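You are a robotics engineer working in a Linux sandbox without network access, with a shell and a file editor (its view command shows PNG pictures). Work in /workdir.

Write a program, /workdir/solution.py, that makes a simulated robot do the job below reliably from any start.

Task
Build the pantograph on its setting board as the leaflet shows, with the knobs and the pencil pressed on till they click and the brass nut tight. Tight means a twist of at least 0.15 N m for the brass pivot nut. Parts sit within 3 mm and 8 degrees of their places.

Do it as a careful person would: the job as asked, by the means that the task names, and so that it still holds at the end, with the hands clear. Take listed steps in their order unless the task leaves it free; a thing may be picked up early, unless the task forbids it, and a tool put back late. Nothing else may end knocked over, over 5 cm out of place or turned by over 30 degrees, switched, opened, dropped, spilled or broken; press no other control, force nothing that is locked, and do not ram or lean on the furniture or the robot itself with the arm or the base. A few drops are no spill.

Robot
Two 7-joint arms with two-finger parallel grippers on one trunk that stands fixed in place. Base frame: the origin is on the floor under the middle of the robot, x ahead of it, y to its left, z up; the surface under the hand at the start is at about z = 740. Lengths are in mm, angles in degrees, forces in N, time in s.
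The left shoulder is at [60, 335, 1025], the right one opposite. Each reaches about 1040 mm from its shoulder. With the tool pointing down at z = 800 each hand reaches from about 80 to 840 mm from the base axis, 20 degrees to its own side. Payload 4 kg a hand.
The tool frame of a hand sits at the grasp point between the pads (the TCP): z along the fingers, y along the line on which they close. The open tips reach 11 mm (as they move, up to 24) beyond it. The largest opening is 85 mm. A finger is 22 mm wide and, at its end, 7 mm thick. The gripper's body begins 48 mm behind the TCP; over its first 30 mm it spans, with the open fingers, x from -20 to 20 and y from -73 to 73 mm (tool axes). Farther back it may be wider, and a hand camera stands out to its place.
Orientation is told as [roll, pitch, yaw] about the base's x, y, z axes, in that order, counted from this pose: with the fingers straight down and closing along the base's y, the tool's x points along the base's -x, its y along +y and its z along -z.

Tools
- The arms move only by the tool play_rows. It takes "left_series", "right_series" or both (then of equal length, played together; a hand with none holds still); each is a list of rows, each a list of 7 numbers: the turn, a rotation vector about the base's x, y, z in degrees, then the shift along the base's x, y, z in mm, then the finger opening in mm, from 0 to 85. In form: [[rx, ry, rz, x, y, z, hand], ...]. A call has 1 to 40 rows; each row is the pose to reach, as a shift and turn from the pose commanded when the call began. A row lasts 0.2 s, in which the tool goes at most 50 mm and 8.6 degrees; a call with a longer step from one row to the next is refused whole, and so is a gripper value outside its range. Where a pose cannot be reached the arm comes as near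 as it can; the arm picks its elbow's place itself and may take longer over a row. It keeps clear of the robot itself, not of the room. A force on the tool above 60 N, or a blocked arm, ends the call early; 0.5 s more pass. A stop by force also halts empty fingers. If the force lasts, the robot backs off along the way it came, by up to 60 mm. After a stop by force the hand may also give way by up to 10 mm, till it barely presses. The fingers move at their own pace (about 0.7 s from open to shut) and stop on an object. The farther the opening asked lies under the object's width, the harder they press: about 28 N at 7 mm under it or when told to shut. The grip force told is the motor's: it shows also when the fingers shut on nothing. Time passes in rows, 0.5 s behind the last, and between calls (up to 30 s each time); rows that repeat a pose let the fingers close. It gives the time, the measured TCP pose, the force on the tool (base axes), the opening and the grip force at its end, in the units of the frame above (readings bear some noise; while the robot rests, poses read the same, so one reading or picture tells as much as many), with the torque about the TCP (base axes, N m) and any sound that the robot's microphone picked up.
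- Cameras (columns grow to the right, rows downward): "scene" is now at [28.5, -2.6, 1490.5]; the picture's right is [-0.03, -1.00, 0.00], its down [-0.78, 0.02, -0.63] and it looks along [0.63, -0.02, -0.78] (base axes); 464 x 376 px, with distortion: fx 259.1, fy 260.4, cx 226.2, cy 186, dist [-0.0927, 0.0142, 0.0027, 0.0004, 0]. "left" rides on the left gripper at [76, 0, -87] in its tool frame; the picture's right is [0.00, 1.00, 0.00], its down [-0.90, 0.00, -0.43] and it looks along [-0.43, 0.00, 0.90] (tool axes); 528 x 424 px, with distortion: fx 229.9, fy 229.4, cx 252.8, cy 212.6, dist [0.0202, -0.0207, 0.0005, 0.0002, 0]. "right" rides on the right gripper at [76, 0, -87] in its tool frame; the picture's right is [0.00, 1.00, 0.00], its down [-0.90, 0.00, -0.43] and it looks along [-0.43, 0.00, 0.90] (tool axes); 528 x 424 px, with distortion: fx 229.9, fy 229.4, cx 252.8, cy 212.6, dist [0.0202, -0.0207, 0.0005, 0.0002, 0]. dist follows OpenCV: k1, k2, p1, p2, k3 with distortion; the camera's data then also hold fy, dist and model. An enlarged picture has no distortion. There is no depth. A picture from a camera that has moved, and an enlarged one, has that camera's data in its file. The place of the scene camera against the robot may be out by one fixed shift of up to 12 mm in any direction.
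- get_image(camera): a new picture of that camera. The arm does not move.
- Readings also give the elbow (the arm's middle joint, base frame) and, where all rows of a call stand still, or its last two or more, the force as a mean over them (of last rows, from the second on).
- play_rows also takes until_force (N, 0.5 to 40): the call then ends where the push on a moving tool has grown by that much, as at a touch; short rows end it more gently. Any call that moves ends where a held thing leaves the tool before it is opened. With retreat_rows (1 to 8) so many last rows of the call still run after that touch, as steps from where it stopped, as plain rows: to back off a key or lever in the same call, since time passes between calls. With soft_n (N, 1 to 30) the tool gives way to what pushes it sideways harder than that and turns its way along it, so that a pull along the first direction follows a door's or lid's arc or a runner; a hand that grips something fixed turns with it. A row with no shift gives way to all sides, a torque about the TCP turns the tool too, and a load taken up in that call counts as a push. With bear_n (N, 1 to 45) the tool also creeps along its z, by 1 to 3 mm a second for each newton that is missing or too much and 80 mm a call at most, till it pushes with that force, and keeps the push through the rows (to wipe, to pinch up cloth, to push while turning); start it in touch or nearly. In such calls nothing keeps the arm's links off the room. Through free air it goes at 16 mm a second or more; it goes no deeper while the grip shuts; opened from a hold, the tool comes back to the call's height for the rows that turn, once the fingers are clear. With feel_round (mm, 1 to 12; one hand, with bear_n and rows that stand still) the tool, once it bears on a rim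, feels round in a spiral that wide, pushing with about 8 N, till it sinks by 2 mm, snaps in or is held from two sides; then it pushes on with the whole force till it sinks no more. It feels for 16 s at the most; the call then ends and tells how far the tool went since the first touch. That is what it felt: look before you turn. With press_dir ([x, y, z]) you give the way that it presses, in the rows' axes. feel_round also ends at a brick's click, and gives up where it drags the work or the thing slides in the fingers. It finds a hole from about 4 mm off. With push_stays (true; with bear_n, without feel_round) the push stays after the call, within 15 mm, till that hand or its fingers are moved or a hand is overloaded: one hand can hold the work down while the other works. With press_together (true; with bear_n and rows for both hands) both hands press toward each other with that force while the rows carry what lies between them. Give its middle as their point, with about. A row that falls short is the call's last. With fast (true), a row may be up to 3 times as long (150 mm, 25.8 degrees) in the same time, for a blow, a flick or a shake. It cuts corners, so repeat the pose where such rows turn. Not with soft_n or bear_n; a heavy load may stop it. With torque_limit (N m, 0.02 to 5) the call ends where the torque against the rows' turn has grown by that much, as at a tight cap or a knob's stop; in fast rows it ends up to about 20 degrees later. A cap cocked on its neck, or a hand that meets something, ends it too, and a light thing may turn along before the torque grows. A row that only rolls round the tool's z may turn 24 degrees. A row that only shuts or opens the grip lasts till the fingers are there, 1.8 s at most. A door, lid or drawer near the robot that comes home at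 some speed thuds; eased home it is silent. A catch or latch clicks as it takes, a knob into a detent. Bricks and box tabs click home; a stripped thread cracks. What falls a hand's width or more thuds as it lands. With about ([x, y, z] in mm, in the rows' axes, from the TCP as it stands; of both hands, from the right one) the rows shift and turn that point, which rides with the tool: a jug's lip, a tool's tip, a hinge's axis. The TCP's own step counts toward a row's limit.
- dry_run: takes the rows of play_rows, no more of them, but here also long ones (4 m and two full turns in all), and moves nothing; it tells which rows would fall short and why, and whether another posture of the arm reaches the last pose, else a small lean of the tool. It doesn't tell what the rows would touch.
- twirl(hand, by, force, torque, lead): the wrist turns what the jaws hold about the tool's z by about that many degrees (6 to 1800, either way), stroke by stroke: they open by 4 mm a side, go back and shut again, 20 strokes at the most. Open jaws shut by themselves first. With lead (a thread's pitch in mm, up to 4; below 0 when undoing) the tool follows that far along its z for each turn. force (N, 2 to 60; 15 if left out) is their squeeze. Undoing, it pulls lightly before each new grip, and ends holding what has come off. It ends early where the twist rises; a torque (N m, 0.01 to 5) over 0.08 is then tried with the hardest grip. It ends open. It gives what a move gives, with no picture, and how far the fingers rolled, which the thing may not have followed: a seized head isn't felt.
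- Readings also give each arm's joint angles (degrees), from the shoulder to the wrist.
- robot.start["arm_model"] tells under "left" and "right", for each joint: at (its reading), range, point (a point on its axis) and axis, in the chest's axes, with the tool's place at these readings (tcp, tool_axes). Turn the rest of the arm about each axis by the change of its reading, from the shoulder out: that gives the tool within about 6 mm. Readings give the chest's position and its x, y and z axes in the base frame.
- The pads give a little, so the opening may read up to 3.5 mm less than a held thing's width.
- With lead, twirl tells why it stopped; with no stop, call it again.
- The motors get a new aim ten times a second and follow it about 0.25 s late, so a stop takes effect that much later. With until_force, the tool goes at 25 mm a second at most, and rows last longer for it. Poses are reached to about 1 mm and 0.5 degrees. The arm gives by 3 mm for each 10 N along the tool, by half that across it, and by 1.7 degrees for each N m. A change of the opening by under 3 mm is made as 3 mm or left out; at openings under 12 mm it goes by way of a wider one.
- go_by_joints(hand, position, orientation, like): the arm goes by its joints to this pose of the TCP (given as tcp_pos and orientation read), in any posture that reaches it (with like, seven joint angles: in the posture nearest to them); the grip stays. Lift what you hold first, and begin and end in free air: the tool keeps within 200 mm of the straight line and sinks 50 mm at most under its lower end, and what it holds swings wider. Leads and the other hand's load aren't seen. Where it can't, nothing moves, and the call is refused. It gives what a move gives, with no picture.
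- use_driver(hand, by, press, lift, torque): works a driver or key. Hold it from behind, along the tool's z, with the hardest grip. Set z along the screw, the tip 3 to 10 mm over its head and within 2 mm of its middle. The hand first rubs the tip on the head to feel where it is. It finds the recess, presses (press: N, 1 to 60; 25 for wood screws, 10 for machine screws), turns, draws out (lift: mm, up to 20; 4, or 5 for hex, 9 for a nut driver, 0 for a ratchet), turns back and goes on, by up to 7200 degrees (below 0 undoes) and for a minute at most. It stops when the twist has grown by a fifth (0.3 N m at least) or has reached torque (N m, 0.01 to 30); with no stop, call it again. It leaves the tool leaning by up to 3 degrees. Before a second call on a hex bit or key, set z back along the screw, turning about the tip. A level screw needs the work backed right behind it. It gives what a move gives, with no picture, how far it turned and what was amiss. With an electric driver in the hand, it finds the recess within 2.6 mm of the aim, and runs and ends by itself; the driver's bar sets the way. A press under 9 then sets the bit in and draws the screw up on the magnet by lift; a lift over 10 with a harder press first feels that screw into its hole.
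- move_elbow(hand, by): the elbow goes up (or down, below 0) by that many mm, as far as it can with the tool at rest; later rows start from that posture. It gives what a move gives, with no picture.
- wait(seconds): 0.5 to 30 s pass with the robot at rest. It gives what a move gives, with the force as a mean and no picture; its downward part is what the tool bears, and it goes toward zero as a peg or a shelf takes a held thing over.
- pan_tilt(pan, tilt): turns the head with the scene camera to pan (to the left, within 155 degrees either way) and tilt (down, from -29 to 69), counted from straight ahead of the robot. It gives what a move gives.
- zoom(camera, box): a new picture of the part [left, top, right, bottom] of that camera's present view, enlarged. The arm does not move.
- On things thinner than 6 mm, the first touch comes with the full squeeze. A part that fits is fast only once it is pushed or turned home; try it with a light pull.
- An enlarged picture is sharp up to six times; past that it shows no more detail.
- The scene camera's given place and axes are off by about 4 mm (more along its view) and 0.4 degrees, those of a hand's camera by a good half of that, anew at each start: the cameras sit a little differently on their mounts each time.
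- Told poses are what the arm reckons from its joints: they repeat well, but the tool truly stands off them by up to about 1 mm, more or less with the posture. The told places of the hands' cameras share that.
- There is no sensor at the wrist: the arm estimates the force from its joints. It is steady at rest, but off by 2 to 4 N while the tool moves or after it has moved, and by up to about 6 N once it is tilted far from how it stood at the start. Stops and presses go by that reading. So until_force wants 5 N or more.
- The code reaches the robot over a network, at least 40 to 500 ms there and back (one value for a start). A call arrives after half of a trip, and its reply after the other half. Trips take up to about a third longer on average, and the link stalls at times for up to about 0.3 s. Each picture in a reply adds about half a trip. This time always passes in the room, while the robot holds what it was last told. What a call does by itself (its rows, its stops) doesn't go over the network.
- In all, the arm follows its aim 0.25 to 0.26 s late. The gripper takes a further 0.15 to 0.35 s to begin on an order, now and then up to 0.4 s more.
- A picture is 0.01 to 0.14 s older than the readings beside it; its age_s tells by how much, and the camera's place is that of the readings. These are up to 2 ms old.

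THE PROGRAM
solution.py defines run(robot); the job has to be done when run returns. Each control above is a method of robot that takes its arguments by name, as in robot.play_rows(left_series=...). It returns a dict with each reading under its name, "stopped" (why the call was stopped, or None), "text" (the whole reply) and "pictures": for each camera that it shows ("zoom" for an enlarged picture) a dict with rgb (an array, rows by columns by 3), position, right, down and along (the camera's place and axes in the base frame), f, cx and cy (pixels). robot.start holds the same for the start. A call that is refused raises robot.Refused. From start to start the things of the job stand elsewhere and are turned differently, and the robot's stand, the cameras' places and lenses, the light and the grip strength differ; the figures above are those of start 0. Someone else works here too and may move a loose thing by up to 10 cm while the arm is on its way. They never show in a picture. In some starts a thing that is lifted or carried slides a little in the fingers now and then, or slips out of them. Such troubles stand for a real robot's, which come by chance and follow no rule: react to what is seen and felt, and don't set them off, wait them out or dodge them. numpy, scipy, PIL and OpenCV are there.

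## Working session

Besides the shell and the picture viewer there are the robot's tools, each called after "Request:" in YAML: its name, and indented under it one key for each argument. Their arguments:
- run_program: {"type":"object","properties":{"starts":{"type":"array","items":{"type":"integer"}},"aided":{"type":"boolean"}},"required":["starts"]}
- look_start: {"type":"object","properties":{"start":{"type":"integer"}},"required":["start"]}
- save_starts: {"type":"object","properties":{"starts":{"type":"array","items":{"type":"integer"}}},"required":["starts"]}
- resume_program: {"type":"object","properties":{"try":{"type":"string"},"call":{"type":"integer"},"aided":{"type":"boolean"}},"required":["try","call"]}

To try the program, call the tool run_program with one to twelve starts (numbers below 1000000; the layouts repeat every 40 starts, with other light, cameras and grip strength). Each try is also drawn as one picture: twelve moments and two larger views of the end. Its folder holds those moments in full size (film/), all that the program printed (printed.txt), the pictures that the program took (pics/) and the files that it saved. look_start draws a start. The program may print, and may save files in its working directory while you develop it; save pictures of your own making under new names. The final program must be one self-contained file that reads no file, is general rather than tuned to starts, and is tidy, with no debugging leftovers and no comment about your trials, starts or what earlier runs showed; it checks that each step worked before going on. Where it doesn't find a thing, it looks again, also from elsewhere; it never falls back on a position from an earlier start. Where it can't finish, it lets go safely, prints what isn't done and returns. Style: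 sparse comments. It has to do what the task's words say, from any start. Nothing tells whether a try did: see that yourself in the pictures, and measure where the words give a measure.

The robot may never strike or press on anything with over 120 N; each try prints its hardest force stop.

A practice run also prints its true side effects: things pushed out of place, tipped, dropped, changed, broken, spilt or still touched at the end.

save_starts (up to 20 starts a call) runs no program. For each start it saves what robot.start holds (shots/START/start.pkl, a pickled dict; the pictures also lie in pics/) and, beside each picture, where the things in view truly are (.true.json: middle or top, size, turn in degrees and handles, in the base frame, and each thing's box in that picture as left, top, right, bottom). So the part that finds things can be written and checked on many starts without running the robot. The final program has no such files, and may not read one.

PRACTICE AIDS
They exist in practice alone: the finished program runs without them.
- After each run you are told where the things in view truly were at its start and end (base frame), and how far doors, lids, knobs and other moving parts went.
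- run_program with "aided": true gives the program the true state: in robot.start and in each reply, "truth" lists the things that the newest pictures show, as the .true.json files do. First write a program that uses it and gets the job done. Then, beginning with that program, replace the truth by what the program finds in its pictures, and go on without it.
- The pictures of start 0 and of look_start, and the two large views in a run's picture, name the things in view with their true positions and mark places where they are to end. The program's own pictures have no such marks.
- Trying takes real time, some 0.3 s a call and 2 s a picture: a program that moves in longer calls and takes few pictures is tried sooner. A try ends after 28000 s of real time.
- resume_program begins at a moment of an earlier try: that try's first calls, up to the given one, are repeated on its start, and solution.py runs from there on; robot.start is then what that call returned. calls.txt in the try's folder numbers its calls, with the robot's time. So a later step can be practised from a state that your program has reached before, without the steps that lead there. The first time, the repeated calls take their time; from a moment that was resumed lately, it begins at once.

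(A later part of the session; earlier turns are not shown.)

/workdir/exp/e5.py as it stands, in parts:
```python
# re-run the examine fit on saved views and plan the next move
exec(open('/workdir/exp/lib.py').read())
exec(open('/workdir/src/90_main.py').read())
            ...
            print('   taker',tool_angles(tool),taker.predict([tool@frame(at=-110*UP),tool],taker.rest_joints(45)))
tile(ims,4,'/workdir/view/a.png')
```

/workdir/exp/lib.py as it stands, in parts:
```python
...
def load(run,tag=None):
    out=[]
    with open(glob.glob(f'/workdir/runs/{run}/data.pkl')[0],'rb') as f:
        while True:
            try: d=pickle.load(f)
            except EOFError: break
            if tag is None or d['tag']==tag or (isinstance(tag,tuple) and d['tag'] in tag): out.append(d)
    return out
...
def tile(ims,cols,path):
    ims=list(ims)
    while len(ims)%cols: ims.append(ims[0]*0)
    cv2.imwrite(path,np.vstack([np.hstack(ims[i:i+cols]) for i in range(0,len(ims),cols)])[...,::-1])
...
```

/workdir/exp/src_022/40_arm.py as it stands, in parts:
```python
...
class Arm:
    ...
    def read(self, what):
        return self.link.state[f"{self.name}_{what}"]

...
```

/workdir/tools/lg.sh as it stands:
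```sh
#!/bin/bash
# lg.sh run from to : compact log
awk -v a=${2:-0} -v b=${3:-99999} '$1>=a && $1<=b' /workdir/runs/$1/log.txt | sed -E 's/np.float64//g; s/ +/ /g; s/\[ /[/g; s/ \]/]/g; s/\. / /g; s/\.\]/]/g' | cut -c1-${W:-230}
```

Request:
run_program:
  starts: [2,10,7,9,12,13,14,15]
  aided: true

```text
start 2: the program ran to its end; ended at 810 s after 445 calls; force stops 0; side effects: none; picture: runs/023_start2/film.png
truly, at the start (base frame, mm): white glide middle [783.0, 421.0, 764.0], turned -96.0 degrees; white glide middle [673.0, 466.0, 751.0], turned 175.0 degrees; red tracer middle [486.0, 120.0, 776.0], turned -150.0 degrees; white glide middle [738.0, 402.0, 776.0], turned -9.0 degrees; plain long bar middle [620.0, 215.0, 764.0], turned -180.0 degrees; short bar middle [620.0, 280.0, 764.0], turned -180.0 degrees; pencil bar middle [620.0, -235.0, 770.0], turned -180.0 degrees; short bar middle [620.0, -300.0, 764.0], turned -180.0 degrees; pivot knob middle [476.0, -111.0, 759.0], turned 17.0 degrees; pivot knob middle [490.0, -289.0, 759.0], turned -39.0 degrees; pivot knob middle [737.0, -366.0, 759.0], turned -136.0 degrees; pivot knob middle [584.0, -476.0, 747.0], turned -75.0 degrees; brass pivot nut middle [475.0, -445.0, 753.0], turned -10.0 degrees; collared pencil middle [745.0, -310.0, 801.0], turned -90.0 degrees; setting board middle [645.0, -10.0, 776.0], turned -90.0 degrees; pantograph parts board middle [620.0, -10.0, 774.0], turned -90.0 degrees
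truly, at the end (base frame, mm): white glide middle [661.0, -80.0, 783.0], turned -166.0 degrees; red tracer middle [576.0, -10.0, 783.0], turned -168.0 degrees; plain long bar middle [661.0, 60.0, 788.0], turned 141.0 degrees; short bar middle [618.0, -46.0, 788.0], turned 141.0 degrees; pencil bar middle [620.0, -235.0, 770.0], turned 0.0 degrees; short bar middle [676.0, -202.0, 756.0], turned -179.0 degrees; pivot knob middle [476.0, -111.0, 759.0], turned 17.0 degrees; pivot knob middle [490.0, -289.0, 759.0], turned -39.0 degrees; pivot knob middle [737.0, -366.0, 759.0], turned -136.0 degrees; pivot knob middle [584.0, -476.0, 747.0], turned -75.0 degrees; brass pivot nut middle [475.0, -445.0, 753.0], turned -10.0 degrees; collared pencil middle [745.0, -310.0, 801.0], turned -90.0 degrees
Stopped: the short bar does not stay in its place.
Not done: the upper short bar; the pencil bar.

start 10: the program ran to its end; ended at 801 s after 437 calls; force stops 0; side effects: none; picture: runs/023_start10/film.png
truly, at the start (base frame, mm): white glide middle [635.0, 371.0, 764.0], turned 60.0 degrees; white glide middle [591.0, 340.0, 780.0], turned 101.0 degrees; red tracer middle [777.0, 307.0, 751.0], turned 84.0 degrees; white glide middle [442.0, 340.0, 776.0], turned -129.0 degrees; plain long bar middle [570.0, 165.0, 764.0], turned -180.0 degrees; short bar middle [570.0, 230.0, 764.0], turned -180.0 degrees; pencil bar middle [570.0, -285.0, 770.0], turned -180.0 degrees; short bar middle [570.0, -350.0, 764.0], turned -180.0 degrees; pivot knob middle [591.0, -429.0, 759.0], turned 158.0 degrees; pivot knob middle [433.0, -495.0, 749.0], turned 177.0 degrees; pivot knob middle [577.0, -471.0, 759.0], turned -174.0 degrees; pivot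 knob middle [707.0, -428.0, 759.0], turned -155.0 degrees; brass pivot nut middle [453.0, -383.0, 759.0], turned 146.0 degrees; collared pencil middle [695.0, -360.0, 801.0], turned -90.0 degrees; pantograph parts board middle [570.0, -60.0, 774.0], turned -90.0 degrees; setting board middle [595.0, -60.0, 776.0], turned -90.0 degrees
truly, at the end (base frame, mm): white glide middle [695.0, -59.0, 783.0], turned 60.0 degrees; white glide middle [610.0, -130.0, 783.0], turned -11.0 degrees; red tracer middle [525.0, -59.0, 783.0], turned -143.0 degrees; white glide middle [610.0, 11.0, 783.0], turned -173.0 degrees; plain long bar middle [611.0, 10.0, 788.0], turned 141.0 degrees; short bar middle [568.0, -24.0, 796.0], turned -140.0 degrees; pencil bar middle [611.0, -129.0, 802.0], turned -140.0 degrees; short bar middle [568.0, -94.0, 788.0], turned 140.0 degrees; pivot knob middle [591.0, -429.0, 759.0], turned 158.0 degrees; pivot knob middle [433.0, -495.0, 749.0], turned 177.0 degrees; pivot knob middle [577.0, -471.0, 759.0], turned -174.0 degrees; pivot knob middle [707.0, -428.0, 759.0], turned -155.0 degrees; brass pivot nut middle [453.0, -383.0, 759.0], turned 146.0 degrees

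start 7: the program ran to its end; ended at 815 s after 448 calls; force stops 0; side effects: none; picture: runs/023_start7/film.png
truly, at the start (base frame, mm): white glide middle [861.0, 353.0, 751.0], turned 88.0 degrees; white glide middle [468.0, 231.0, 776.0], turned 121.0 degrees; red tracer middle [542.0, 353.0, 776.0], turned -86.0 degrees; white glide middle [533.0, 274.0, 776.0], turned 145.0 degrees; plain long bar middle [620.0, 165.0, 764.0], turned -180.0 degrees; short bar middle [620.0, 230.0, 764.0], turned -180.0 degrees; pencil bar middle [620.0, -285.0, 770.0], turned -180.0 degrees; short bar middle [620.0, -350.0, 764.0], turned -180.0 degrees; pivot knob middle [640.0, -498.0, 749.0], turned -166.0 degrees; pivot knob middle [514.0, -405.0, 759.0], turned 2.0 degrees; pivot knob middle [484.0, -461.0, 759.0], turned -57.0 degrees; pivot knob middle [787.0, -491.0, 747.0], turned -22.0 degrees; brass pivot nut middle [452.0, -340.0, 753.0], turned -88.0 degrees; collared pencil middle [745.0, -360.0, 801.0], turned -90.0 degrees; setting board middle [645.0, -60.0, 776.0], turned -90.0 degrees; pantograph parts board middle [620.0, -60.0, 774.0], turned -90.0 degrees
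truly, at the end (base frame, mm): white glide middle [660.0, -130.0, 783.0], turned -46.0 degrees; white glide middle [745.0, -59.0, 783.0], turned 87.0 degrees; red tracer middle [575.0, -59.0, 783.0], turned -57.0 degrees; white glide middle [660.0, 10.0, 783.0], turned -170.0 degrees; plain long bar middle [660.0, 11.0, 788.0], turned 141.0 degrees; short bar middle [617.0, -25.0, 796.0], turned 39.0 degrees; pencil bar middle [660.0, -129.0, 802.0], turned -140.0 degrees; short bar middle [617.0, -94.0, 788.0], turned 141.0 degrees; pivot knob middle [640.0, -498.0, 749.0], turned -166.0 degrees; pivot knob middle [514.0, -405.0, 759.0], turned 2.0 degrees; pivot knob middle [484.0, -461.0, 759.0], turned -57.0 degrees; pivot knob middle [787.0, -491.0, 747.0], turned -22.0 degrees; brass pivot nut middle [452.0, -340.0, 753.0], turned -88.0 degrees; collared pencil middle [745.0, -360.0, 801.0], turned -90.0 degrees

start 9: the program ran to its end; ended at 841 s after 454 calls; force stops 0; side effects: none; picture: runs/023_start9/film.png
truly, at the start (base frame, mm): white glide middle [467.0, 109.0, 776.0], turned 136.0 degrees; white glide middle [516.0, 310.0, 776.0], turned 12.0 degrees; red tracer middle [765.0, 455.0, 776.0], turned 162.0 degrees; white glide middle [501.0, 362.0, 776.0], turned -91.0 degrees; plain long bar middle [620.0, 265.0, 764.0], turned -180.0 degrees; short bar middle [620.0, 330.0, 764.0], turned -180.0 degrees; pencil bar middle [620.0, -185.0, 770.0], turned -180.0 degrees; short bar middle [620.0, -250.0, 764.0], turned -180.0 degrees; pivot knob middle [774.0, -345.0, 759.0], turned -30.0 degrees; pivot knob middle [724.0, -317.0, 759.0], turned 118.0 degrees; pivot knob middle [430.0, -316.0, 747.0], turned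 92.0 degrees; pivot knob middle [519.0, -264.0, 759.0], turned 60.0 degrees; brass pivot nut middle [577.0, -378.0, 759.0], turned 162.0 degrees; collared pencil middle [745.0, -260.0, 801.0], turned -90.0 degrees; pantograph parts board middle [620.0, 40.0, 774.0], turned -90.0 degrees; setting board middle [645.0, 40.0, 776.0], turned -90.0 degrees
truly, at the end (base frame, mm): white glide middle [661.0, -30.0, 783.0], turned 107.0 degrees; white glide middle [745.0, 40.0, 783.0], turned 43.0 degrees; red tracer middle [576.0, 40.0, 783.0], turned 117.0 degrees; white glide middle [660.0, 110.0, 783.0], turned -121.0 degrees; plain long bar middle [661.0, 110.0, 788.0], turned 141.0 degrees; short bar middle [618.0, 6.0, 788.0], turned 140.0 degrees; pencil bar middle [620.0, -185.0, 770.0], turned 0.0 degrees; short bar middle [625.0, -152.0, 756.0], turned -176.0 degrees; pivot knob middle [774.0, -345.0, 759.0], turned -30.0 degrees; pivot knob middle [724.0, -317.0, 759.0], turned 118.0 degrees; pivot knob middle [430.0, -316.0, 747.0], turned 92.0 degrees; pivot knob middle [519.0, -264.0, 759.0], turned 60.0 degrees; brass pivot nut middle [577.0, -378.0, 759.0], turned 162.0 degrees; collared pencil middle [745.0, -260.0, 801.0], turned -90.0 degrees
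Stopped: the short bar does not stay in its place.
Not done: the upper short bar; the pencil bar.

start 12: the program ran to its end; ended at 1042 s after 520 calls; force stops 0; side effects: none; picture: runs/023_start12/film.png
truly, at the start (base frame, mm): white glide middle [418.0, 94.0, 776.0], turned -123.0 degrees; white glide middle [431.0, 200.0, 776.0], turned -109.0 degrees; red tracer middle [699.0, 360.0, 751.0], turned 0.0 degrees; white glide middle [605.0, 321.0, 764.0], turned -118.0 degrees; plain long bar middle [570.0, 115.0, 764.0], turned -180.0 degrees; short bar middle [570.0, 180.0, 764.0], turned -180.0 degrees; pencil bar middle [570.0, -335.0, 770.0], turned -180.0 degrees; short bar middle [570.0, -400.0, 764.0], turned -180.0 degrees; pivot knob middle [699.0, -496.0, 759.0], turned -139.0 degrees; pivot knob middle [438.0, -271.0, 759.0], turned 83.0 degrees; pivot knob middle [404.0, -307.0, 747.0], turned 47.0 degrees; pivot knob middle [404.0, -438.0, 747.0], turned 142.0 degrees; brass pivot nut middle [418.0, -207.0, 759.0], turned -105.0 degrees; collared pencil middle [695.0, -410.0, 801.0], turned -90.0 degrees; setting board middle [595.0, -110.0, 776.0], turned -90.0 degrees; pantograph parts board middle [570.0, -110.0, 774.0], turned -90.0 degrees
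truly, at the end (base frame, mm): white glide middle [694.0, -110.0, 783.0], turned -156.0 degrees; white glide middle [610.0, -40.0, 783.0], turned -124.0 degrees; red tracer middle [525.0, -110.0, 783.0], turned -5.0 degrees; white glide middle [610.0, -179.0, 783.0], turned -118.0 degrees; plain long bar middle [610.0, -40.0, 788.0], turned 140.0 degrees; short bar middle [567.0, -75.0, 796.0], turned -140.0 degrees; pencil bar middle [574.0, 121.0, 770.0], turned 1.0 degrees; short bar middle [567.0, -145.0, 788.0], turned 141.0 degrees; pivot knob middle [699.0, -496.0, 759.0], turned -139.0 degrees; pivot knob middle [438.0, -271.0, 759.0], turned 83.0 degrees; pivot knob middle [404.0, -307.0, 747.0], turned 47.0 degrees; pivot knob middle [404.0, -438.0, 747.0], turned 142.0 degrees; brass pivot nut middle [418.0, -207.0, 759.0], turned -105.0 degrees; collared pencil middle [695.0, -410.0, 801.0], turned -90.0 degrees
Stopped: the right arm was stopped: stopped in row 6 (right hand): the held thing left the tool; the commanded pose is now the measured one.
Not done: the pencil bar.

start 13: the program ran to its end; ended at 720 s after 403 calls; force stops 0; side effects: none; picture: runs/023_start13/film.png
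truly, at the start (base frame, mm): white glide middle [503.0, 390.0, 776.0], turned 61.0 degrees; white glide middle [496.0, 140.0, 776.0], turned -126.0 degrees; red tracer middle [604.0, 423.0, 764.0], turned 64.0 degrees; white glide middle [690.0, 403.0, 776.0], turned -15.0 degrees; plain long bar middle [620.0, 215.0, 764.0], turned -180.0 degrees; short bar middle [620.0, 280.0, 764.0], turned -180.0 degrees; pencil bar middle [620.0, -235.0, 770.0], turned -180.0 degrees; short bar middle [620.0, -300.0, 764.0], turned -180.0 degrees; pivot knob middle [491.0, -382.0, 759.0], turned -116.0 degrees; pivot knob middle [453.0, -350.0, 747.0], turned -137.0 degrees; pivot knob middle [747.0, -441.0, 749.0], turned 178.0 degrees; pivot knob middle [451.0, -423.0, 749.0], turned 103.0 degrees; brass pivot nut middle [453.0, -131.0, 750.0], turned -173.0 degrees; collared pencil middle [745.0, -310.0, 801.0], turned -90.0 degrees; setting board middle [645.0, -10.0, 776.0], turned -90.0 degrees; pantograph parts board middle [620.0, -10.0, 774.0], turned -90.0 degrees
truly, at the end (base frame, mm): white glide middle [660.0, 60.0, 783.0], turned 76.0 degrees; white glide middle [745.0, -10.0, 783.0], turned -157.0 degrees; red tracer middle [527.0, 118.0, 783.0], turned -80.0 degrees; white glide middle [660.0, -80.0, 783.0], turned -23.0 degrees; plain long bar middle [660.0, 60.0, 788.0], turned 141.0 degrees; short bar middle [617.0, 26.0, 792.0], turned -141.0 degrees; pencil bar middle [659.0, -79.0, 803.0], turned -141.0 degrees; short bar middle [618.0, -45.0, 783.0], turned 140.0 degrees; pivot knob middle [491.0, -382.0, 759.0], turned -116.0 degrees; pivot knob middle [453.0, -350.0, 747.0], turned -137.0 degrees; pivot knob middle [747.0, -441.0, 749.0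], turned 178.0 degrees; pivot knob middle [451.0, -423.0, 749.0], turned 103.0 degrees; brass pivot nut middle [453.0, -131.0, 750.0], turned -173.0 degrees; collared pencil middle [745.0, -310.0, 801.0], turned -90.0 degrees

start 14: the program ran to its end; ended at 635 s after 373 calls; force stops 0; side effects: none; picture: runs/023_start14/film.png
truly, at the start (base frame, mm): white glide middle [733.0, 358.0, 764.0], turned 69.0 degrees; white glide middle [692.0, 311.0, 776.0], turned 127.0 degrees; red tracer middle [432.0, 80.0, 776.0], turned -56.0 degrees; white glide middle [447.0, 240.0, 776.0], turned 122.0 degrees; plain long bar middle [570.0, 165.0, 764.0], turned -180.0 degrees; short bar middle [570.0, 230.0, 764.0], turned -180.0 degrees; pencil bar middle [570.0, -285.0, 770.0], turned -180.0 degrees; short bar middle [570.0, -350.0, 764.0], turned -180.0 degrees; pivot knob middle [558.0, -441.0, 759.0], turned -113.0 degrees; pivot knob middle [692.0, -473.0, 759.0], turned 78.0 degrees; pivot knob middle [518.0, -431.0, 759.0], turned 130.0 degrees; pivot knob middle [435.0, -406.0, 759.0], turned -69.0 degrees; brass pivot nut middle [450.0, -329.0, 759.0], turned 120.0 degrees; collared pencil middle [695.0, -360.0, 801.0], turned -90.0 degrees; setting board middle [595.0, -60.0, 776.0], turned -90.0 degrees; pantograph parts board middle [570.0, -60.0, 774.0], turned -90.0 degrees
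truly, at the end (base frame, mm): white glide middle [610.0, -130.0, 783.0], turned 24.0 degrees; white glide middle [694.0, -59.0, 783.0], turned 126.0 degrees; red tracer middle [525.0, -60.0, 783.0], turned -57.0 degrees; white glide middle [610.0, 10.0, 783.0], turned 124.0 degrees; plain long bar middle [610.0, 11.0, 788.0], turned 140.0 degrees; short bar middle [568.0, -24.0, 796.0], turned -141.0 degrees; pencil bar middle [610.0, -130.0, 802.0], turned -140.0 degrees; short bar middle [568.0, -94.0, 788.0], turned 140.0 degrees; pivot knob middle [558.0, -441.0, 759.0], turned -113.0 degrees; pivot knob middle [692.0, -473.0, 759.0], turned 78.0 degrees; pivot knob middle [518.0, -431.0, 759.0], turned 130.0 degrees; pivot knob middle [435.0, -406.0, 759.0], turned -69.0 degrees; brass pivot nut middle [450.0, -329.0, 759.0], turned 120.0 degrees; collared pencil middle [695.0, -360.0, 801.0], turned -90.0 degrees

start 15: the program ran to its end; ended at 649 s after 371 calls; force stops 0; side effects: none; picture: runs/023_start15/film.png
truly, at the start (base frame, mm): white glide middle [704.0, 381.0, 776.0], turned -179.0 degrees; white glide middle [408.0, 308.0, 753.0], turned -114.0 degrees; red tracer middle [610.0, 456.0, 751.0], turned 168.0 degrees; white glide middle [644.0, 460.0, 751.0], turned 0.0 degrees; plain long bar middle [570.0, 215.0, 764.0], turned -180.0 degrees; short bar middle [570.0, 280.0, 764.0], turned -180.0 degrees; pencil bar middle [570.0, -235.0, 770.0], turned -180.0 degrees; short bar middle [570.0, -300.0, 764.0], turned -180.0 degrees; pivot knob middle [509.0, -427.0, 759.0], turned -177.0 degrees; pivot knob middle [676.0, -404.0, 759.0], turned -151.0 degrees; pivot knob middle [389.0, -389.0, 747.0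], turned 121.0 degrees; pivot knob middle [465.0, -322.0, 759.0], turned 57.0 degrees; brass pivot nut middle [515.0, -384.0, 759.0], turned -153.0 degrees; collared pencil middle [695.0, -310.0, 801.0], turned -90.0 degrees; setting board middle [595.0, -10.0, 776.0], turned -90.0 degrees; pantograph parts board middle [570.0, -10.0, 774.0], turned -90.0 degrees
truly, at the end (base frame, mm): white glide middle [695.0, -9.0, 783.0], turned 160.0 degrees; white glide middle [610.0, -80.0, 783.0], turned 153.0 degrees; red tracer middle [526.0, -10.0, 783.0], turned 137.0 degrees; white glide middle [610.0, 61.0, 783.0], turned -104.0 degrees; plain long bar middle [611.0, 61.0, 788.0], turned 140.0 degrees; short bar middle [568.0, -45.0, 788.0], turned 140.0 degrees; pencil bar middle [609.0, -80.0, 802.0], turned -140.0 degrees; short bar middle [568.0, 26.0, 796.0], turned -140.0 degrees; pivot knob middle [509.0, -427.0, 759.0], turned -177.0 degrees; pivot knob middle [676.0, -404.0, 759.0], turned -151.0 degrees; pivot knob middle [389.0, -389.0, 747.0], turned 121.0 degrees; pivot knob middle [465.0, -322.0, 759.0], turned 57.0 degrees; brass pivot nut middle [515.0, -384.0, 759.0], turned -153.0 degrees; collared pencil middle [695.0, -310.0, 801.0], turned -90.0 degrees
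```

```bash
cd /workdir && for s in 2 9; do echo "#### $s"; W=190 tools/lg.sh 023_start$s 440 900 | grep -E "examine|wider|TROUBLE|== |SABO|dragged|touched|FAILED|doubtful|drags" | head -42; done
```

```text
#### 2
 443.7 #263 examine pencil bar [-25.19 -225.14 -4.86] -> [-25.36 -224.72 -7.27] tilt 0.0 score 0.55
 443.7 #263 wider pencil bar [-25.19 -225.14 -4.86] -> [-25.36 -224.72 -7.27] tilt 0.0 score 0.55
 443.7 #263 drags [(97, [-48.0, 1.0]), (98, [-24.0, 0.0]), (98, [24.0, -0.0]), (98, [-12.0, 0.0]), (98, [12.0, -0.0])]
 443.7 #263 == drag short bar right [-22.77 -204.23 -15.49] 0.0 tool [-22.77 -199.23 12.85] [0 0 -165] by [-48 0.66 0]
 457.7 #267 touched [0.38 -0.31 -1.04] [0.2 -0.3 0.8]
 465.3 #269 dragged [-43.01 0.56 -0.94] [5.4 -0.31 6.4]
 472.4 #275 examine short bar [-65.78 -203.67 -15.49] -> [-37.71 -203.6 -15.29] tilt 2.33 score 0.82
 472.4 #275 drags [(14, [-90.0, 1.0]), (97, [-48.0, 1.0]), (98, [24.0, -0.0]), (98, [-24.0, 0.0]), (98, [10.0, 6.0])]
 472.4 #275 == drag short bar right [-37.71 -203.6 -15.29] 2.33 tool [-37.71 -198.6 13.21] [0 0 180] by [-89.99 1.11 0]
 482.2 #279 touched [0.13 0.38 -1.4] [-0.1 -0.8 4.6]
 492.6 #281 dragged [-89.67 1.02 -8.1] [0.3 0.1 -1.2]
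 498.7 #287 examine short bar [-127.38 -202.58 -15.29] -> [-37.48 -202.65 -15.52] tilt 0.0 score 0.77
 498.7 #287 drags [(97, [48.0, 0.0]), (98, [10.0, 6.0]), (99, [-10.0, 6.0]), (99, [24.0, 0.0]), (99, [6.0, 10.0])]
 498.7 #287 == drag short bar right [-37.48 -202.65 -15.52] 0.0 tool [-41.81 -200.15 12.82] [0 0 180] by [48 0.17 0]
 509.3 #291 touched [0.12 0.34 -0.81] [0.1 -0.6 0.6]
 516.9 #293 dragged [47.53 1.57 -0.91] [-3.2 0 6.5]
 523.7 #299 examine short bar [10.05 -201.08 -15.52] -> [-11.98 -201.69 -14.99] tilt 1.97 score 0.65
 523.7 #299 drags [(98, [-21.0, 12.0]), (99, [-10.0, 6.0]), (100, [-0.0, 12.0]), (100, [21.0, 12.0]), (100, [6.0, 10.0])]
 523.7 #299 == drag short bar right [-11.98 -201.69 -14.99] 1.97 tool [-11.98 -201.69 13.63] [0 0 180] by [-20.91 11.77 0]
 534.1 #303 touched [0.19 -0.27 -1.71] [-1.1 -0.9 3.2]
 540.1 #305 dragged [-16 9.46 -1.61] [4.3 -3.01 7.5]
 546.1 #311 examine short bar [-27.97 -192.23 -14.99] -> [-28.81 -191.04 -14.9] tilt 0.0 score 0.59
 546.1 #311 wider short bar [-27.97 -192.23 -14.99] -> [-28.81 -191.04 -14.9] tilt 0.0 score 0.59
 546.1 #311 drags [(99, [48.0, 0.0]), (100, [24.0, 0.0]), (100, [10.0, -6.0]), (100, [6.0, -10.0]), (100, [-10.0, -6.0])]
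 546.1 #311 == drag short bar right [-28.81 -191.04 -14.9] 0.0 tool [-33.14 -188.54 13.43] [0 0 -90] by [48 0.34 0]
 560.5 #315 touched [0.08 0.21 -1.82] [-0.9 -0.8 3.3]
 568.1 #317 dragged [47.08 0.64 -1.72] [-2.8 -0.1 7.6]
 576.1 #323 examine short bar [18.27 -190.4 -14.9] -> [8.95 -191.01 -15.48] tilt 0.0 score 0.63
 576.1 #323 drags [(100, [-24.0, -0.0]), (101, [-12.0, -0.0]), (101, [12.0, 0.0])]
 576.1 #323 == drag short bar right [8.95 -191.01 -15.48] 0.0 tool [4.62 -193.51 12.86] [0 0 180] by [-24 -0.14 0]
 585.8 #327 touched [-0.19 0.32 -0.85] [-0.2 0 3.4]
 591.9 #329 dragged [-20.09 -0.04 -0.95] [4.3 -0.21 7.5]
 598.7 #335 examine short bar [-11.14 -191.05 -15.48] -> [-9.23 -191.1 -15.45] tilt 0.0 score 0.6
 598.7 #335 drags [(99, [-10.0, -6.0]), (99, [-24.0, -0.0]), (100, [-12.0, -0.0]), (101, [24.0, 0.0]), (101, [12.0, 0.0])]
 598.7 #335 == drag short bar right [-9.23 -191.1 -15.45] 0.0 tool [8.77 -196.02 12.89] [0 0 180] by [-10.36 -6.05 0]
 609.1 #339 touched [0.15 -0.27 -1.07] [-1.1 0.1 4.3]
 614.2 #341 dragged [-6.86 -4.06 -0.97] [5.1 1.99 6.7]
 620.6 #347 examine short bar [-16.08 -195.16 -15.45] -> [-17.11 -195.59 -15.22] tilt 0.0 score 0.67
 620.6 #347 drags [(98, [48.0, 0.0]), (99, [24.0, 0.0]), (99, [-10.0, -6.0]), (99, [-10.0, 6.0]), (99, [12.0, 0.0])]
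 620.6 #347 == drag short bar right [-17.11 -195.59 -15.22] 0.0 tool [-12.78 -198.09 13.12] [0 0 180] by [48 0.25 0]
 630.1 #351 touched [-0.4 -0.17 -1.11] [0.3 -0.4 0.6]
 637.7 #353 dragged [47.8 0.76 -1.21] [-2.9 0.4 6.8]
#### 9
 452.0 #255 SABOTAGE the upper short bar [-27.58 -236.81 105.07] [-66.6 10.2 -173.57]
 456.1 #258 FAILED sabotage
 460.2 #261 TROUBLE sabotage
 470.4 #267 examine short bar [-28.38 -219.38 5.45] -> [-32.38 -203.46 -7.36] tilt 9.09 score 0.3
 470.4 #267 wider short bar [-28.38 -219.38 5.45] -> [-32.95 -199.4 -16.04] tilt 0.0 score 0.74
 470.4 #267 == pencil bar move right price 16.17 part [-24.89 -225.08 -8.55] 0.0 pick [0 0 0.01] place [0 0 180] to [-25 -225 -8] 0.0 w 20.0 [33 33] [0 0 22.82]
 507.2 #284 examine pencil bar [-24.65 -225.12 -8.3] -> [-24.87 -225.28 -8.03] tilt 0.0 score 0.66
 507.2 #284 drags [(97, [48.0, 3.0]), (98, [24.0, 2.0]), (99, [12.0, 1.0])]
 507.2 #284 == drag short bar right [-32.95 -199.4 -16.04] 0.0 tool [-32.95 -194.4 12.3] [0 0 -165] by [47.89 3.24 0]
 518.4 #288 touched [-0.21 -0.5 -0.33] [1.11 2.9 3]
 526.1 #290 dragged [47.4 3.76 -0.33] [-4.8 1.41 7.3]
 534.3 #296 examine short bar [14.45 -195.63 -16.04] -> [11.58 -195.9 -16.54] tilt 0.0 score 0.8
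 534.3 #296 drags [(99, [-24.0, -2.0]), (99, [12.0, 1.0]), (99, [-12.0, -1.0])]
 534.3 #296 == drag short bar right [11.58 -195.9 -16.54] 0.0 tool [7.25 -193.4 11.8] [0 0 180] by [-23.94 -1.64 0]
 543.2 #300 touched [-0 0.29 0.17] [0.8 -0 1.6]
 549.4 #302 dragged [-19.51 -1.26 0.07] [5.61 1.98 7.4]
 557.5 #308 examine short bar [-7.93 -197.15 -16.54] -> [-6.75 -197.26 -16.03] tilt 0.0 score 0.8
 557.5 #308 drags [(98, [24.0, 2.0]), (99, [12.0, 1.0]), (100, [-11.0, 5.0]), (100, [-12.0, -1.0])]
 557.5 #308 == drag short bar right [-6.75 -197.26 -16.03] 0.0 tool [-6.75 -197.26 12.31] [0 0 180] by [23.95 1.62 0]
 567.2 #312 touched [0.08 0.5 -0.44] [0.5 0.8 1]
 573.2 #314 dragged [22.69 2.63 -0.44] [-4.6 0.91 7.1]
 580.0 #320 examine short bar [15.94 -194.64 -16.03] -> [13.72 -195.41 -16.27] tilt 0.0 score 0.76
 580.0 #320 drags [(100, [-24.0, -2.0]), (100, [-12.0, -1.0]), (101, [12.0, 1.0])]
 580.0 #320 == drag short bar right [13.72 -195.41 -16.27] 0.0 tool [9.39 -192.91 12.07] [0 0 180] by [-23.94 -1.64 0]
 588.8 #324 touched [0.65 -0.2 -0.3] [1.7 0.49 2.3]
 595.0 #326 dragged [-19.45 -0.94 -0.1] [7.1 0.08 7.3]
 601.6 #332 examine short bar [-5.73 -196.36 -16.27] -> [-5.11 -195.93 -16.24] tilt 0.0 score 0.81
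 601.6 #332 drags [(100, [24.0, 2.0]), (101, [-24.0, -2.0]), (101, [12.0, 1.0]), (101, [-12.0, -1.0])]
 601.6 #332 == drag short bar right [-5.11 -195.93 -16.24] 0.0 tool [-9.44 -198.43 12.1] [0 0 180] by [23.95 1.61 0]
 611.0 #336 touched [0.27 0.47 -0.03] [1.3 1.1 2.8]
 617.0 #338 dragged [23.67 2.6 -0.23] [-4.5 -0.19 7.6]
 625.2 #344 examine short bar [18.57 -193.33 -16.24] -> [16.08 -194.29 -16.27] tilt 0.0 score 0.76
 625.2 #344 drags [(99, [-48.0, -3.0]), (100, [12.0, 1.0]), (101, [-24.0, -2.0]), (101, [-12.0, -1.0])]
 625.2 #344 == drag short bar right [16.08 -194.29 -16.27] 0.0 tool [-1.88 -200.49 12.07] [0 0 180] by [-47.89 -3.22 0]
 634.4 #348 touched [-0.1 -0.09 -0.2] [0.8 1.4 2.3]
 642.0 #350 dragged [-43.11 -2.96 -0.2] [6.4 0.78 8.1]
 648.8 #356 examine short bar [-27.03 -197.25 -16.27] -> [-22.37 -196.66 -16.31] tilt 0.0 score 0.81
 648.8 #356 drags [(98, [48.0, 3.0]), (99, [-12.0, -1.0]), (100, [24.0, 2.0]), (100, [12.0, 1.0]), (101, [-11.0, 5.0])]
 648.8 #356 == drag short bar right [-22.37 -196.66 -16.31] 0.0 tool [-18.04 -199.16 12.03] [0 0 180] by [47.89 3.21 0]
 658.0 #360 touched [0.17 0.02 -0.06] [0.5 -0.2 0.5]
 665.6 #362 dragged [47.48 3.98 0.04] [-4.8 0.11 7.2]
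 672.4 #368 examine short bar [25.11 -192.68 -16.31] -> [18.61 -193.4 -16.54] tilt 0.0 score 0.73
```

```bash
cd /workdir && for s in 13; do echo "#### $s"; W=170 tools/lg.sh 023_start$s 300 560 | grep -E "examine|wider|TROUBLE|== |SABO|dragged|touched|FAILED|doubtful|felt|bore|heard|closed|in hand" | head -50; done
```

```text
#### 13
 305.4 #159 closed 6.0 28.0 [0.06 0.03 0.48] [0 -0.2 -1.4]
 310.2 #161 in hand [0.46 0.08 -0.51] -0.05 score 0.6 0.6 width 6.0
 315.2 #164 felt [-0.2 -0.47 0.64] [-0.6 2.7 3.3] [-0.22 -0.23 -0.1]
 319.2 #168 == the red tracer in the tracer hole mount left price 3.95 part [-41.08 432.57 -7.38] 0.0 pick [0 0 180] place [0 0 135] to [-70 0 11.25] 0.0 w 22.0 [35 35] [
 330.0 #173 closed 22.0 30.1 [0.35 -0.62 -0.03] [-0.1 -0.6 -1]
 334.3 #175 in hand [-0.5 -0.05 0.69] 0.19 score 0.61 0.61 width 22.0
 340.3 #178 felt [0.49 0.17 -0.32] [-1.9 2 4.1] [0.14 0 0.21]
 344.3 #182 == the plain long bar mount left price 4.52 part [-25.09 224.94 -7.75] 0.0 pick [0 0 179.99] place [0 0 140.48] to [14.85 70 16] 0.0 w 20.0 [33 33] [-32 0 16.
 353.1 #187 closed 20.0 29.5 [0.17 -0.12 -0.41] [-0.2 -0.8 -1.8]
 356.4 #188 SABOTAGE the plain long bar [-10.1 90.61 74.06] [-0.3 0.1 140.41]
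 361.1 #191 FAILED sabotage
 365.5 #194 TROUBLE sabotage
 370.2 #198 examine plain long bar [14.71 70.27 -6] -> [15.28 69.88 15.77] tilt 0.0 score 0.84
 370.2 #198 == the lower short bar mount right price 3.45 part [-25.16 -289.92 -8.26] 0.0 pick [0 0 179.97] place [0 0 140.48] to [-27.57 -35 16] 0.0 w 20.0 [33 33] [0 0 
 385.4 #205 closed 20.0 29.6 [-0.71 -0.41 -0.2] [-1.6 -0.4 -0.9]
 391.7 #207 SABOTAGE the lower short bar [-27.1 -60.7 103.86] [-67.2 0.4 144.81]
 396.4 #210 FAILED sabotage
 400.7 #213 TROUBLE sabotage
 413.2 #219 examine short bar [-17.87 -48.3 10] -> [-24.65 -35.06 14.99] tilt 20.97 score 0.15
 413.2 #219 wider short bar [-17.87 -48.3 10] -> [27.34 -14.8 3.96] tilt 0.0 score 0.69
 413.2 #219 == the lower short bar mount left price 9.25 part [27.34 -14.8 3.96] 0.0 pick [0 0 149.93] place [0 0 140.48] to [-27.57 -35 16] 0.0 w 20.0 [33 33] [50 -0 22.
 431.1 #225 closed 20.0 29.9 [-0.13 0.01 -0.13] [0.9 0.3 0.2]
 433.7 #227 in hand [0 0.31 0.17] -0.12 score 0.73 0.42 width 20.0
 439.4 #230 felt [1.01 -0.95 9.39] [0.7 -1 -2.2] [-0.19 -0.07 -0.09]
 441.8 #231 bore [1.71 -1.55 7.89] [0.4 -1.1 7.8]
 444.1 #232 bore [1.91 -1.55 7.89] [0.7 -1.1 7.7]
 461.1 #233 felt round [2.71 -2.05 6.89] [1.5 1.1 7.7] [-0.3 -0.51 -1.79]
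 470.2 #241 examine short bar [-25.69 -38.36 23.4] -> [-23.31 -32.76 11.8] tilt 6.27 score 0.74
 470.2 #241 == the lower short bar mount left price 4.11 part [-23.31 -32.76 11.8] 6.27 pick [-0.56 6.24 135.56] place [0 0 140.48] to [-27.57 -35 16] 0.0 w 20.0 [33 33] 
 477.5 #246 closed 20.0 29.6 [0.03 -0.08 -0.16] [0.8 0.3 -0.4]
 479.9 #248 in hand [-0.14 -0.04 0.7] -0.04 score 0.7 0.46 width 20.0
 485.7 #251 felt [0.48 -0.64 -0.5] [-0.6 0.8 0.9] [-0.15 -0.34 0.16]
 494.4 #259 examine short bar [-26.98 -35.69 15.5] -> [-26.63 -35.63 11.54] tilt 6.21 score 0.78
 494.4 #259 == the lower short bar mount left price 4.11 part [-26.63 -35.63 11.54] 6.21 pick [-0.81 6.15 140.69] place [0 0 140.48] to [-27.57 -35 16] 0.0 w 20.0 [33 33]
 501.8 #264 closed 20.0 29.6 [-0.19 0.48 0] [0.7 0.7 -0.6]
 504.3 #266 in hand [0.16 0.46 -0.01] -0.34 score 0.71 0.52 width 20.0
 510.1 #269 felt [0.36 -0.51 -0.5] [-2.2 -0 3.6] [-0.22 -0.42 -0.18]
 518.9 #277 examine short bar [-27.08 -35.58 15.51] -> [-26.55 -35.09 11.48] tilt 6.14 score 0.79
 518.9 #277 == the lower short bar mount left price 4.11 part [-26.55 -35.09 11.48] 6.14 pick [-0.76 6.1 140.33] place [0 0 140.48] to [-27.57 -35 16] 0.0 w 20.0 [33 33] 
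 526.1 #282 closed 20.0 30.2 [0.53 -0.09 0.36] [0.6 -0.8 0.1]
 528.5 #284 in hand [0.12 0.42 -0.04] -0.23 score 0.7 0.53 width 20.0
 534.3 #287 felt [0.5 -0.22 -0.44] [-1.4 0.7 1.3] [-0.45 -0.23 -0.14]
 542.9 #295 examine short bar [-27 -35.37 15.56] -> [-26.9 -35.21 11.16] tilt 6.12 score 0.79
 542.9 #295 == the lower short bar mount left price 4.11 part [-26.9 -35.21 11.16] 6.12 pick [-0.8 6.07 140.33] place [0 0 140.48] to [-27.57 -35 16] 0.0 w 20.0 [33 33] [
 550.4 #300 closed 20.0 29.5 [0.25 -0.09 -0.12] [0.1 -1 0.3]
 552.8 #302 in hand [0.12 0.04 -0.28] -0.07 score 0.7 0.5 width 20.0
 558.6 #305 felt [0.5 -0.36 -0.64] [-0.5 0.3 2.1] [-0.28 -0.33 -0.2]
```

```bash
cd /workdir && cat > exp/v1.py <<'EOF'
exec(open('/workdir/exp/lib.py').read())
ims=[]
for d in load(sys.argv[1]):
    if float(sys.argv[2])<=d['time']<=float(sys.argv[3]):
        for v in d['views'][:int(sys.argv[4]) if len(sys.argv)>4 else 9]:
            im=cv2.resize(np.clip(255*(v['rgb']/255.)**0.7,0,255).astype(np.uint8),(400,320)); cv2.putText(im,f"{d['tag']} {d['time']:.0f}",(3,14),0,0.5,(255,255,0),1); ims.append(im)
tile(ims[:16],4,'/workdir/view/a.png')
EOF
python3 exp/v1.py 023_start13 333 434
```

```text
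(no output)
```

View /workdir/view/a.png

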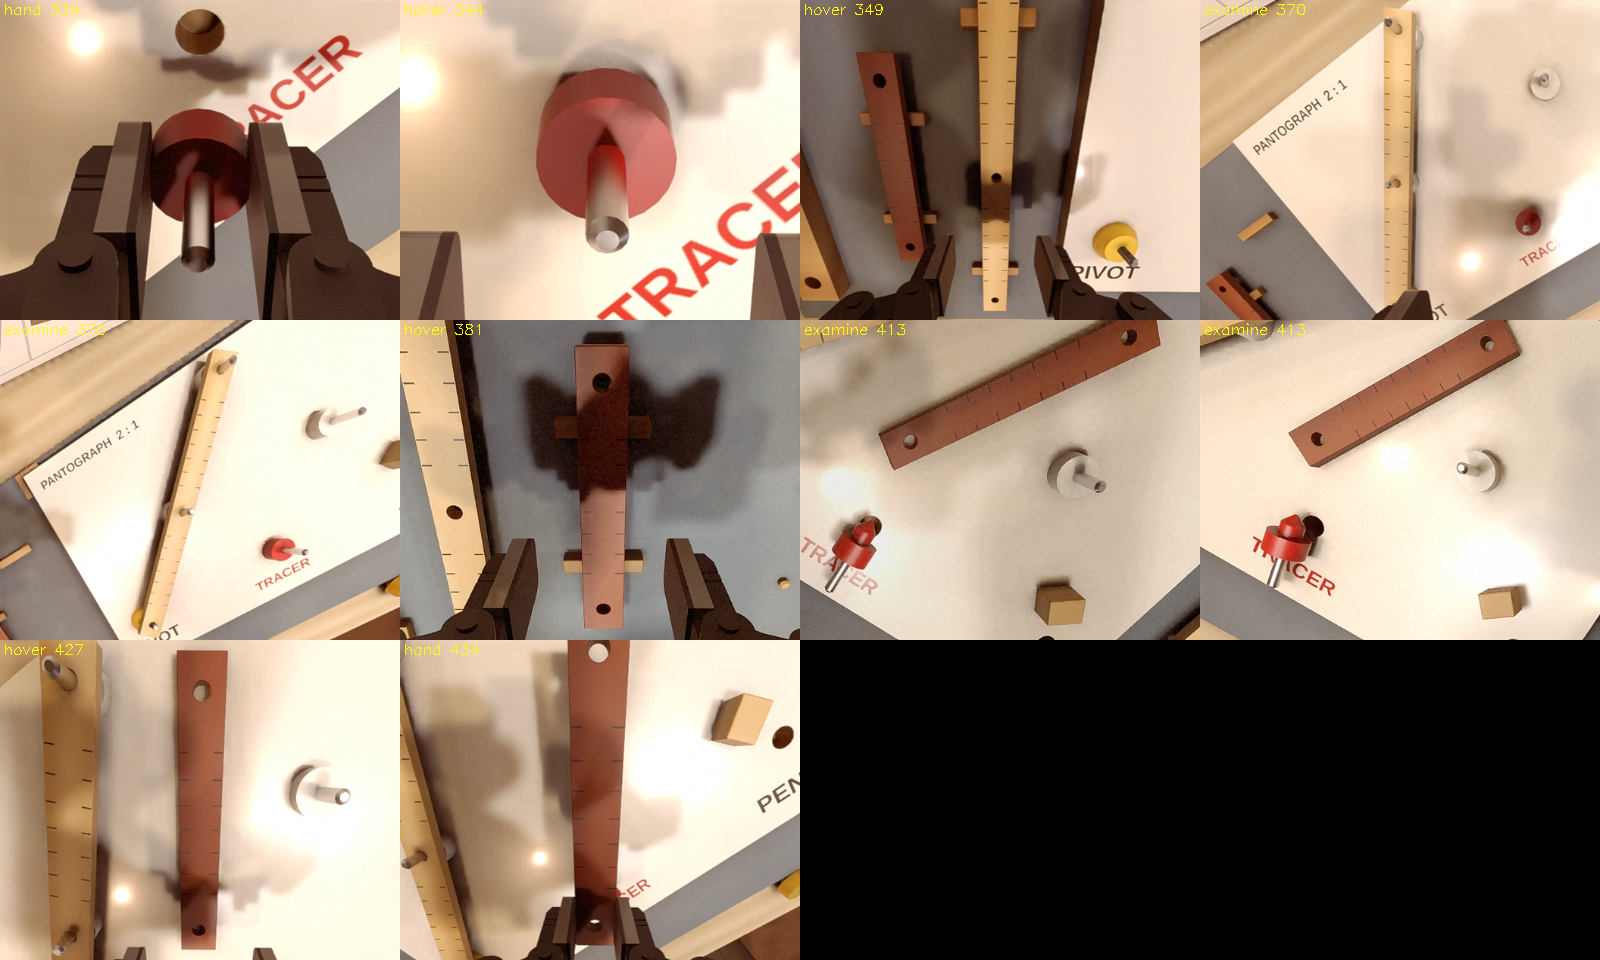

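```bash
cd /workdir && W=185 tools/lg.sh 023_start12 540 1050 | grep -E "examine|wider|TROUBLE|== |SABO|dragged|touched|doubtful|felt|bore|heard|closed|in hand|taken|revised|set down" | head -80
```

```text
 556.9 #301 touched [0.25 0.37 -4.69] [0.7 0.7 -1.2]
 564.5 #303 dragged [24.13 -35.64 -34.19] [-3 5.7 7.9]
 572.0 #309 examine pencil bar [150.92 -29.83 -8.93] -> [130.36 -59 -14.51] tilt 137.64 score 0.0
 572.0 #309 wider pencil bar [150.92 -29.83 -8.93] -> [124.71 -30.31 28.76] tilt 92.0 score 0.53
 572.0 #309 == pencil bar move right price 18.12 part [124.71 -30.31 28.76] 92.0 pick [2 3.41 90.06] place [-50 0 180] to [-25 -225 0.99] 40.0 w 8.0 [21 21] [0 19.82 0]
 587.9 #314 closed 0.0 15.3 [0.34 0.33 -0.15] [1.1 0.9 -0.9]
 590.6 #316 TROUBLE the fingers did not get the pencil bar
 597.5 #320 examine pencil bar [125.81 -28.32 28.76] -> [126.18 49.85 -4.81] tilt 97.2 score 0.54
 597.5 #320 wider pencil bar [125.81 -28.32 28.76] -> [127.86 -55.91 10.2] tilt 110.74 score 0.36
 597.5 #320 == drag pencil bar right [126.18 49.85 -4.81] 97.2 tool [130.2 52.17 31.16] [0 10 -150] by [0.01 90 0]
 613.7 #324 touched [0.69 -0.18 -3.98] [1.6 2.1 -1.8]
 624.0 #326 dragged [3.14 84.82 -26.18] [-1.3 -5.3 6.6]
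 637.6 #332 examine pencil bar [129.32 134.67 -4.81] -> [127.36 68.48 1.92] tilt 106.22 score 0.46
 637.6 #332 wider pencil bar [129.32 134.67 -4.81] -> [127.29 42.6 2.12] tilt 106.4 score 0.48
 658.6 #341 examine pencil bar [22.75 -109.54 1.5] -> [2.3 -105.71 18.92] tilt 172.58 score 0.0
 658.6 #341 wider pencil bar [22.75 -109.54 1.5] -> [2.3 -105.71 18.92] tilt 172.58 score 0.0
 665.8 #345 examine pencil bar [153.85 -33.16 -16] -> [125.14 45.74 34.03] tilt 92.73 score 0.62
 665.8 #345 == pencil bar move right price 23.24 part [125.14 45.74 34.03] 92.73 pick [2.93 -21.55 89.12] place [-43.78 -14.72 -166.31] to [-25 -225 1.61] 48.0 w 8.0 [21 15] [26.25 15.8
 679.7 #351 closed 0.0 16.0 [0.09 -0.2 -0.65] [1.8 0.8 -0.6]
 682.2 #353 TROUBLE the fingers did not get the pencil bar
 691.5 #358 examine pencil bar [125.74 44.89 34.03] -> [129.18 49.98 -13.05] tilt 90.08 score 0.0
 691.5 #358 wider pencil bar [125.74 44.89 34.03] -> [122.06 20 14.96] tilt 88.32 score 0.41
 702.3 #362 examine pencil bar [14.85 -70 24] -> [14.65 -69.73 15.52] tilt 171.66 score 0.15
 702.3 #362 wider pencil bar [14.85 -70 24] -> [14.65 -69.73 15.52] tilt 171.66 score 0.15
 721.1 #370 examine pencil bar [22.75 -109.54 1.5] -> [2.13 -105.54 19.06] tilt 172.59 score 0.0
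 721.1 #370 wider pencil bar [22.75 -109.54 1.5] -> [2.13 -105.54 19.06] tilt 172.59 score 0.0
 728.4 #374 examine pencil bar [153.85 -33.16 -16] -> [127.05 3.08 17.34] tilt 103.21 score 0.41
 728.4 #374 wider pencil bar [153.85 -33.16 -16] -> [127.06 12.88 18.08] tilt 103.24 score 0.43
 746.5 #382 examine pencil bar [26.74 -107.54 1.5] -> [2.23 -105.72 19.08] tilt 172.61 score 0.0
 746.5 #382 wider pencil bar [26.74 -107.54 1.5] -> [2.23 -105.72 19.08] tilt 172.61 score 0.0
 753.1 #386 examine pencil bar [153.85 -33.16 -16] -> [125 42.82 33.97] tilt 92.8 score 0.6
 753.1 #386 wider pencil bar [153.85 -33.16 -16] -> [125 42.82 33.97] tilt 92.8 score 0.6
 753.1 #386 == pencil bar move right price 23.75 part [125 42.82 33.97] 92.8 pick [2.99 -20.61 89.13] place [-43.78 -14.72 -166.31] to [-25 -225 1.61] 48.0 w 8.0 [21 21] [43.22 18.63 0]
 770.7 #392 closed 0.0 16.0 [0.03 -0.1 0.73] [0.5 1.6 -1.4]
 773.9 #394 TROUBLE the fingers did not get the pencil bar
 782.4 #399 examine pencil bar [125.92 43.69 33.97] -> [129.32 58.78 -13.82] tilt 89.93 score 0.0
 782.4 #399 wider pencil bar [125.92 43.69 33.97] -> [126.06 38.51 -0.57] tilt 88.43 score 0.37
 793.1 #403 examine pencil bar [14.85 -70 24] -> [19.59 -76.38 15.8] tilt 98.87 score 0.13
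 793.1 #403 wider pencil bar [14.85 -70 24] -> [19.59 -76.38 15.8] tilt 98.87 score 0.13
 813.3 #412 examine pencil bar [26.74 -107.54 1.5] -> [2.02 -105.6 19.08] tilt 172.65 score 0.0
 813.3 #412 wider pencil bar [26.74 -107.54 1.5] -> [2.02 -105.6 19.08] tilt 172.65 score 0.0
 819.9 #416 examine pencil bar [153.85 -33.16 -16] -> [125 45.11 35.56] tilt 92.62 score 0.62
 819.9 #416 == pencil bar move right price 24.42 part [125 45.11 35.56] 92.62 pick [2.67 -11.36 89.68] place [-42.44 -7.41 -173.27] to [-25 -225 1.61] 48.0 w 8.0 [21 15] [15.34 15.09 0]
 833.0 #422 closed 0.0 16.8 [0.04 0.15 -0.11] [1.5 2.1 -0.3]
 835.4 #424 TROUBLE the fingers did not get the pencil bar
 843.9 #429 examine pencil bar [125.71 48.07 35.56] -> [126.67 51.38 -3] tilt 90.4 score 0.38
 843.9 #429 wider pencil bar [125.71 48.07 35.56] -> [121.99 23.22 14.87] tilt 88.35 score 0.41
 853.4 #433 examine pencil bar [14.85 -70 24] -> [14.72 -69.92 15.7] tilt 173.46 score 0.14
 853.4 #433 wider pencil bar [14.85 -70 24] -> [14.72 -69.92 15.7] tilt 173.46 score 0.14
 869.9 #441 examine pencil bar [22.75 -109.54 1.5] -> [2.26 -105.61 18.99] tilt 172.59 score 0.0
 869.9 #441 wider pencil bar [22.75 -109.54 1.5] -> [2.26 -105.61 18.99] tilt 172.59 score 0.0
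 875.9 #445 examine pencil bar [153.85 -33.16 -16] -> [128.56 -26.19 18.3] tilt 96.46 score 0.37
 875.9 #445 wider pencil bar [153.85 -33.16 -16] -> [128.56 -26.19 18.3] tilt 96.46 score 0.37
 891.9 #453 examine pencil bar [22.75 -109.54 1.5] -> [2.27 -105.74 19.4] tilt 172.54 score 0.64
 891.9 #453 == pencil bar move right price 14.57 part [2.27 -105.74 19.4] 172.54 pick [3.07 23.07 -159.7] place [-0 -60 90] to [0 0 210] 90.0 w 20.0 [33 33] [-26.41 0 -14.57]
 899.7 #458 closed 20.0 20.9 [0.53 0.01 -0.13] [0.8 3.4 0.9]
 905.3 #460 in hand [-0.62 0.04 1.59] -0.01 score 0.65 0.5 width 20.0
 917.1 #463 taken 20.0 [-0.01 0.15 -0.56] [0.1 1.6 -0.1] [3.8 3.9 -0.7]
 926.7 #467 revised [0.05 30.08 -179.91] [-25 225 -4.5] 0.0
 931.5 #469 in hand [-1.61 0.42 0.77] 0.87 score 0.81 0.42 width 20.0
 934.3 #471 set down [0.5 0.13 -0.75] [-0.5 0.4 -1]
 943.1 #479 examine pencil bar [-24.56 225.25 -5.14] -> [-23.54 225.53 -5.95] tilt 180.0 score 0.5
 943.1 #479 wider pencil bar [-24.56 225.25 -5.14] -> [-23.54 225.53 -5.95] tilt 180.0 score 0.5
 943.1 #479 == pencil bar move left price 10.55 part [-23.54 225.53 -5.95] 180.0 pick [0 -30 179.57] place [0 60 90] to [-60 0 210] 90.0 w 20.0 [33 33] [-22.84 0 -15.87]
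 951.7 #484 closed 20.0 21.3 [0.66 0.05 -0.19] [-0.3 0.9 0.4]
 956.9 #486 in hand [-0.65 0.14 1.12] -0.72 score 0.66 0.66 width 20.0
 968.2 #489 taken 20.0 [-0.16 -0.26 -0.1] [3.9 2.7 -0.1] [2 1.7 0.1]
 979.6 #493 revised [0.12 -29.22 0.04] [-25 225 -4.5] 0.0
 984.8 #495 in hand [1.31 -0.2 0.61] 0.37 score 0.59 0.37 width 20.0
 987.8 #497 set down [-0.19 0.29 -0.49] [-0.8 1.9 1.3]
1007.8 #507 examine pencil bar [-25.21 225.29 -5.04] -> [-24.98 225.76 -7.43] tilt 0.0 score 0.59
1007.8 #507 wider pencil bar [-25.21 225.29 -5.04] -> [-24.98 225.76 -7.43] tilt 0.0 score 0.59
1007.8 #507 == the pencil bar mount right price 8.14 part [-24.98 225.76 -7.43] 0.0 pick [-0 -10 0.02] place [0 -10 -140.48] to [14.85 -70 24] 0.0 w 20.0 [33 33] [-28.56 0 19.52]
1028.7 #514 closed 20.0 21.1 [0.3 0.11 0.5] [-0.3 2.3 -0.6]
1034.8 #518 TROUBLE the right arm was stopped: stopped in row 6 (right hand): the held thing left the tool; the commanded pose is now the measured one
```

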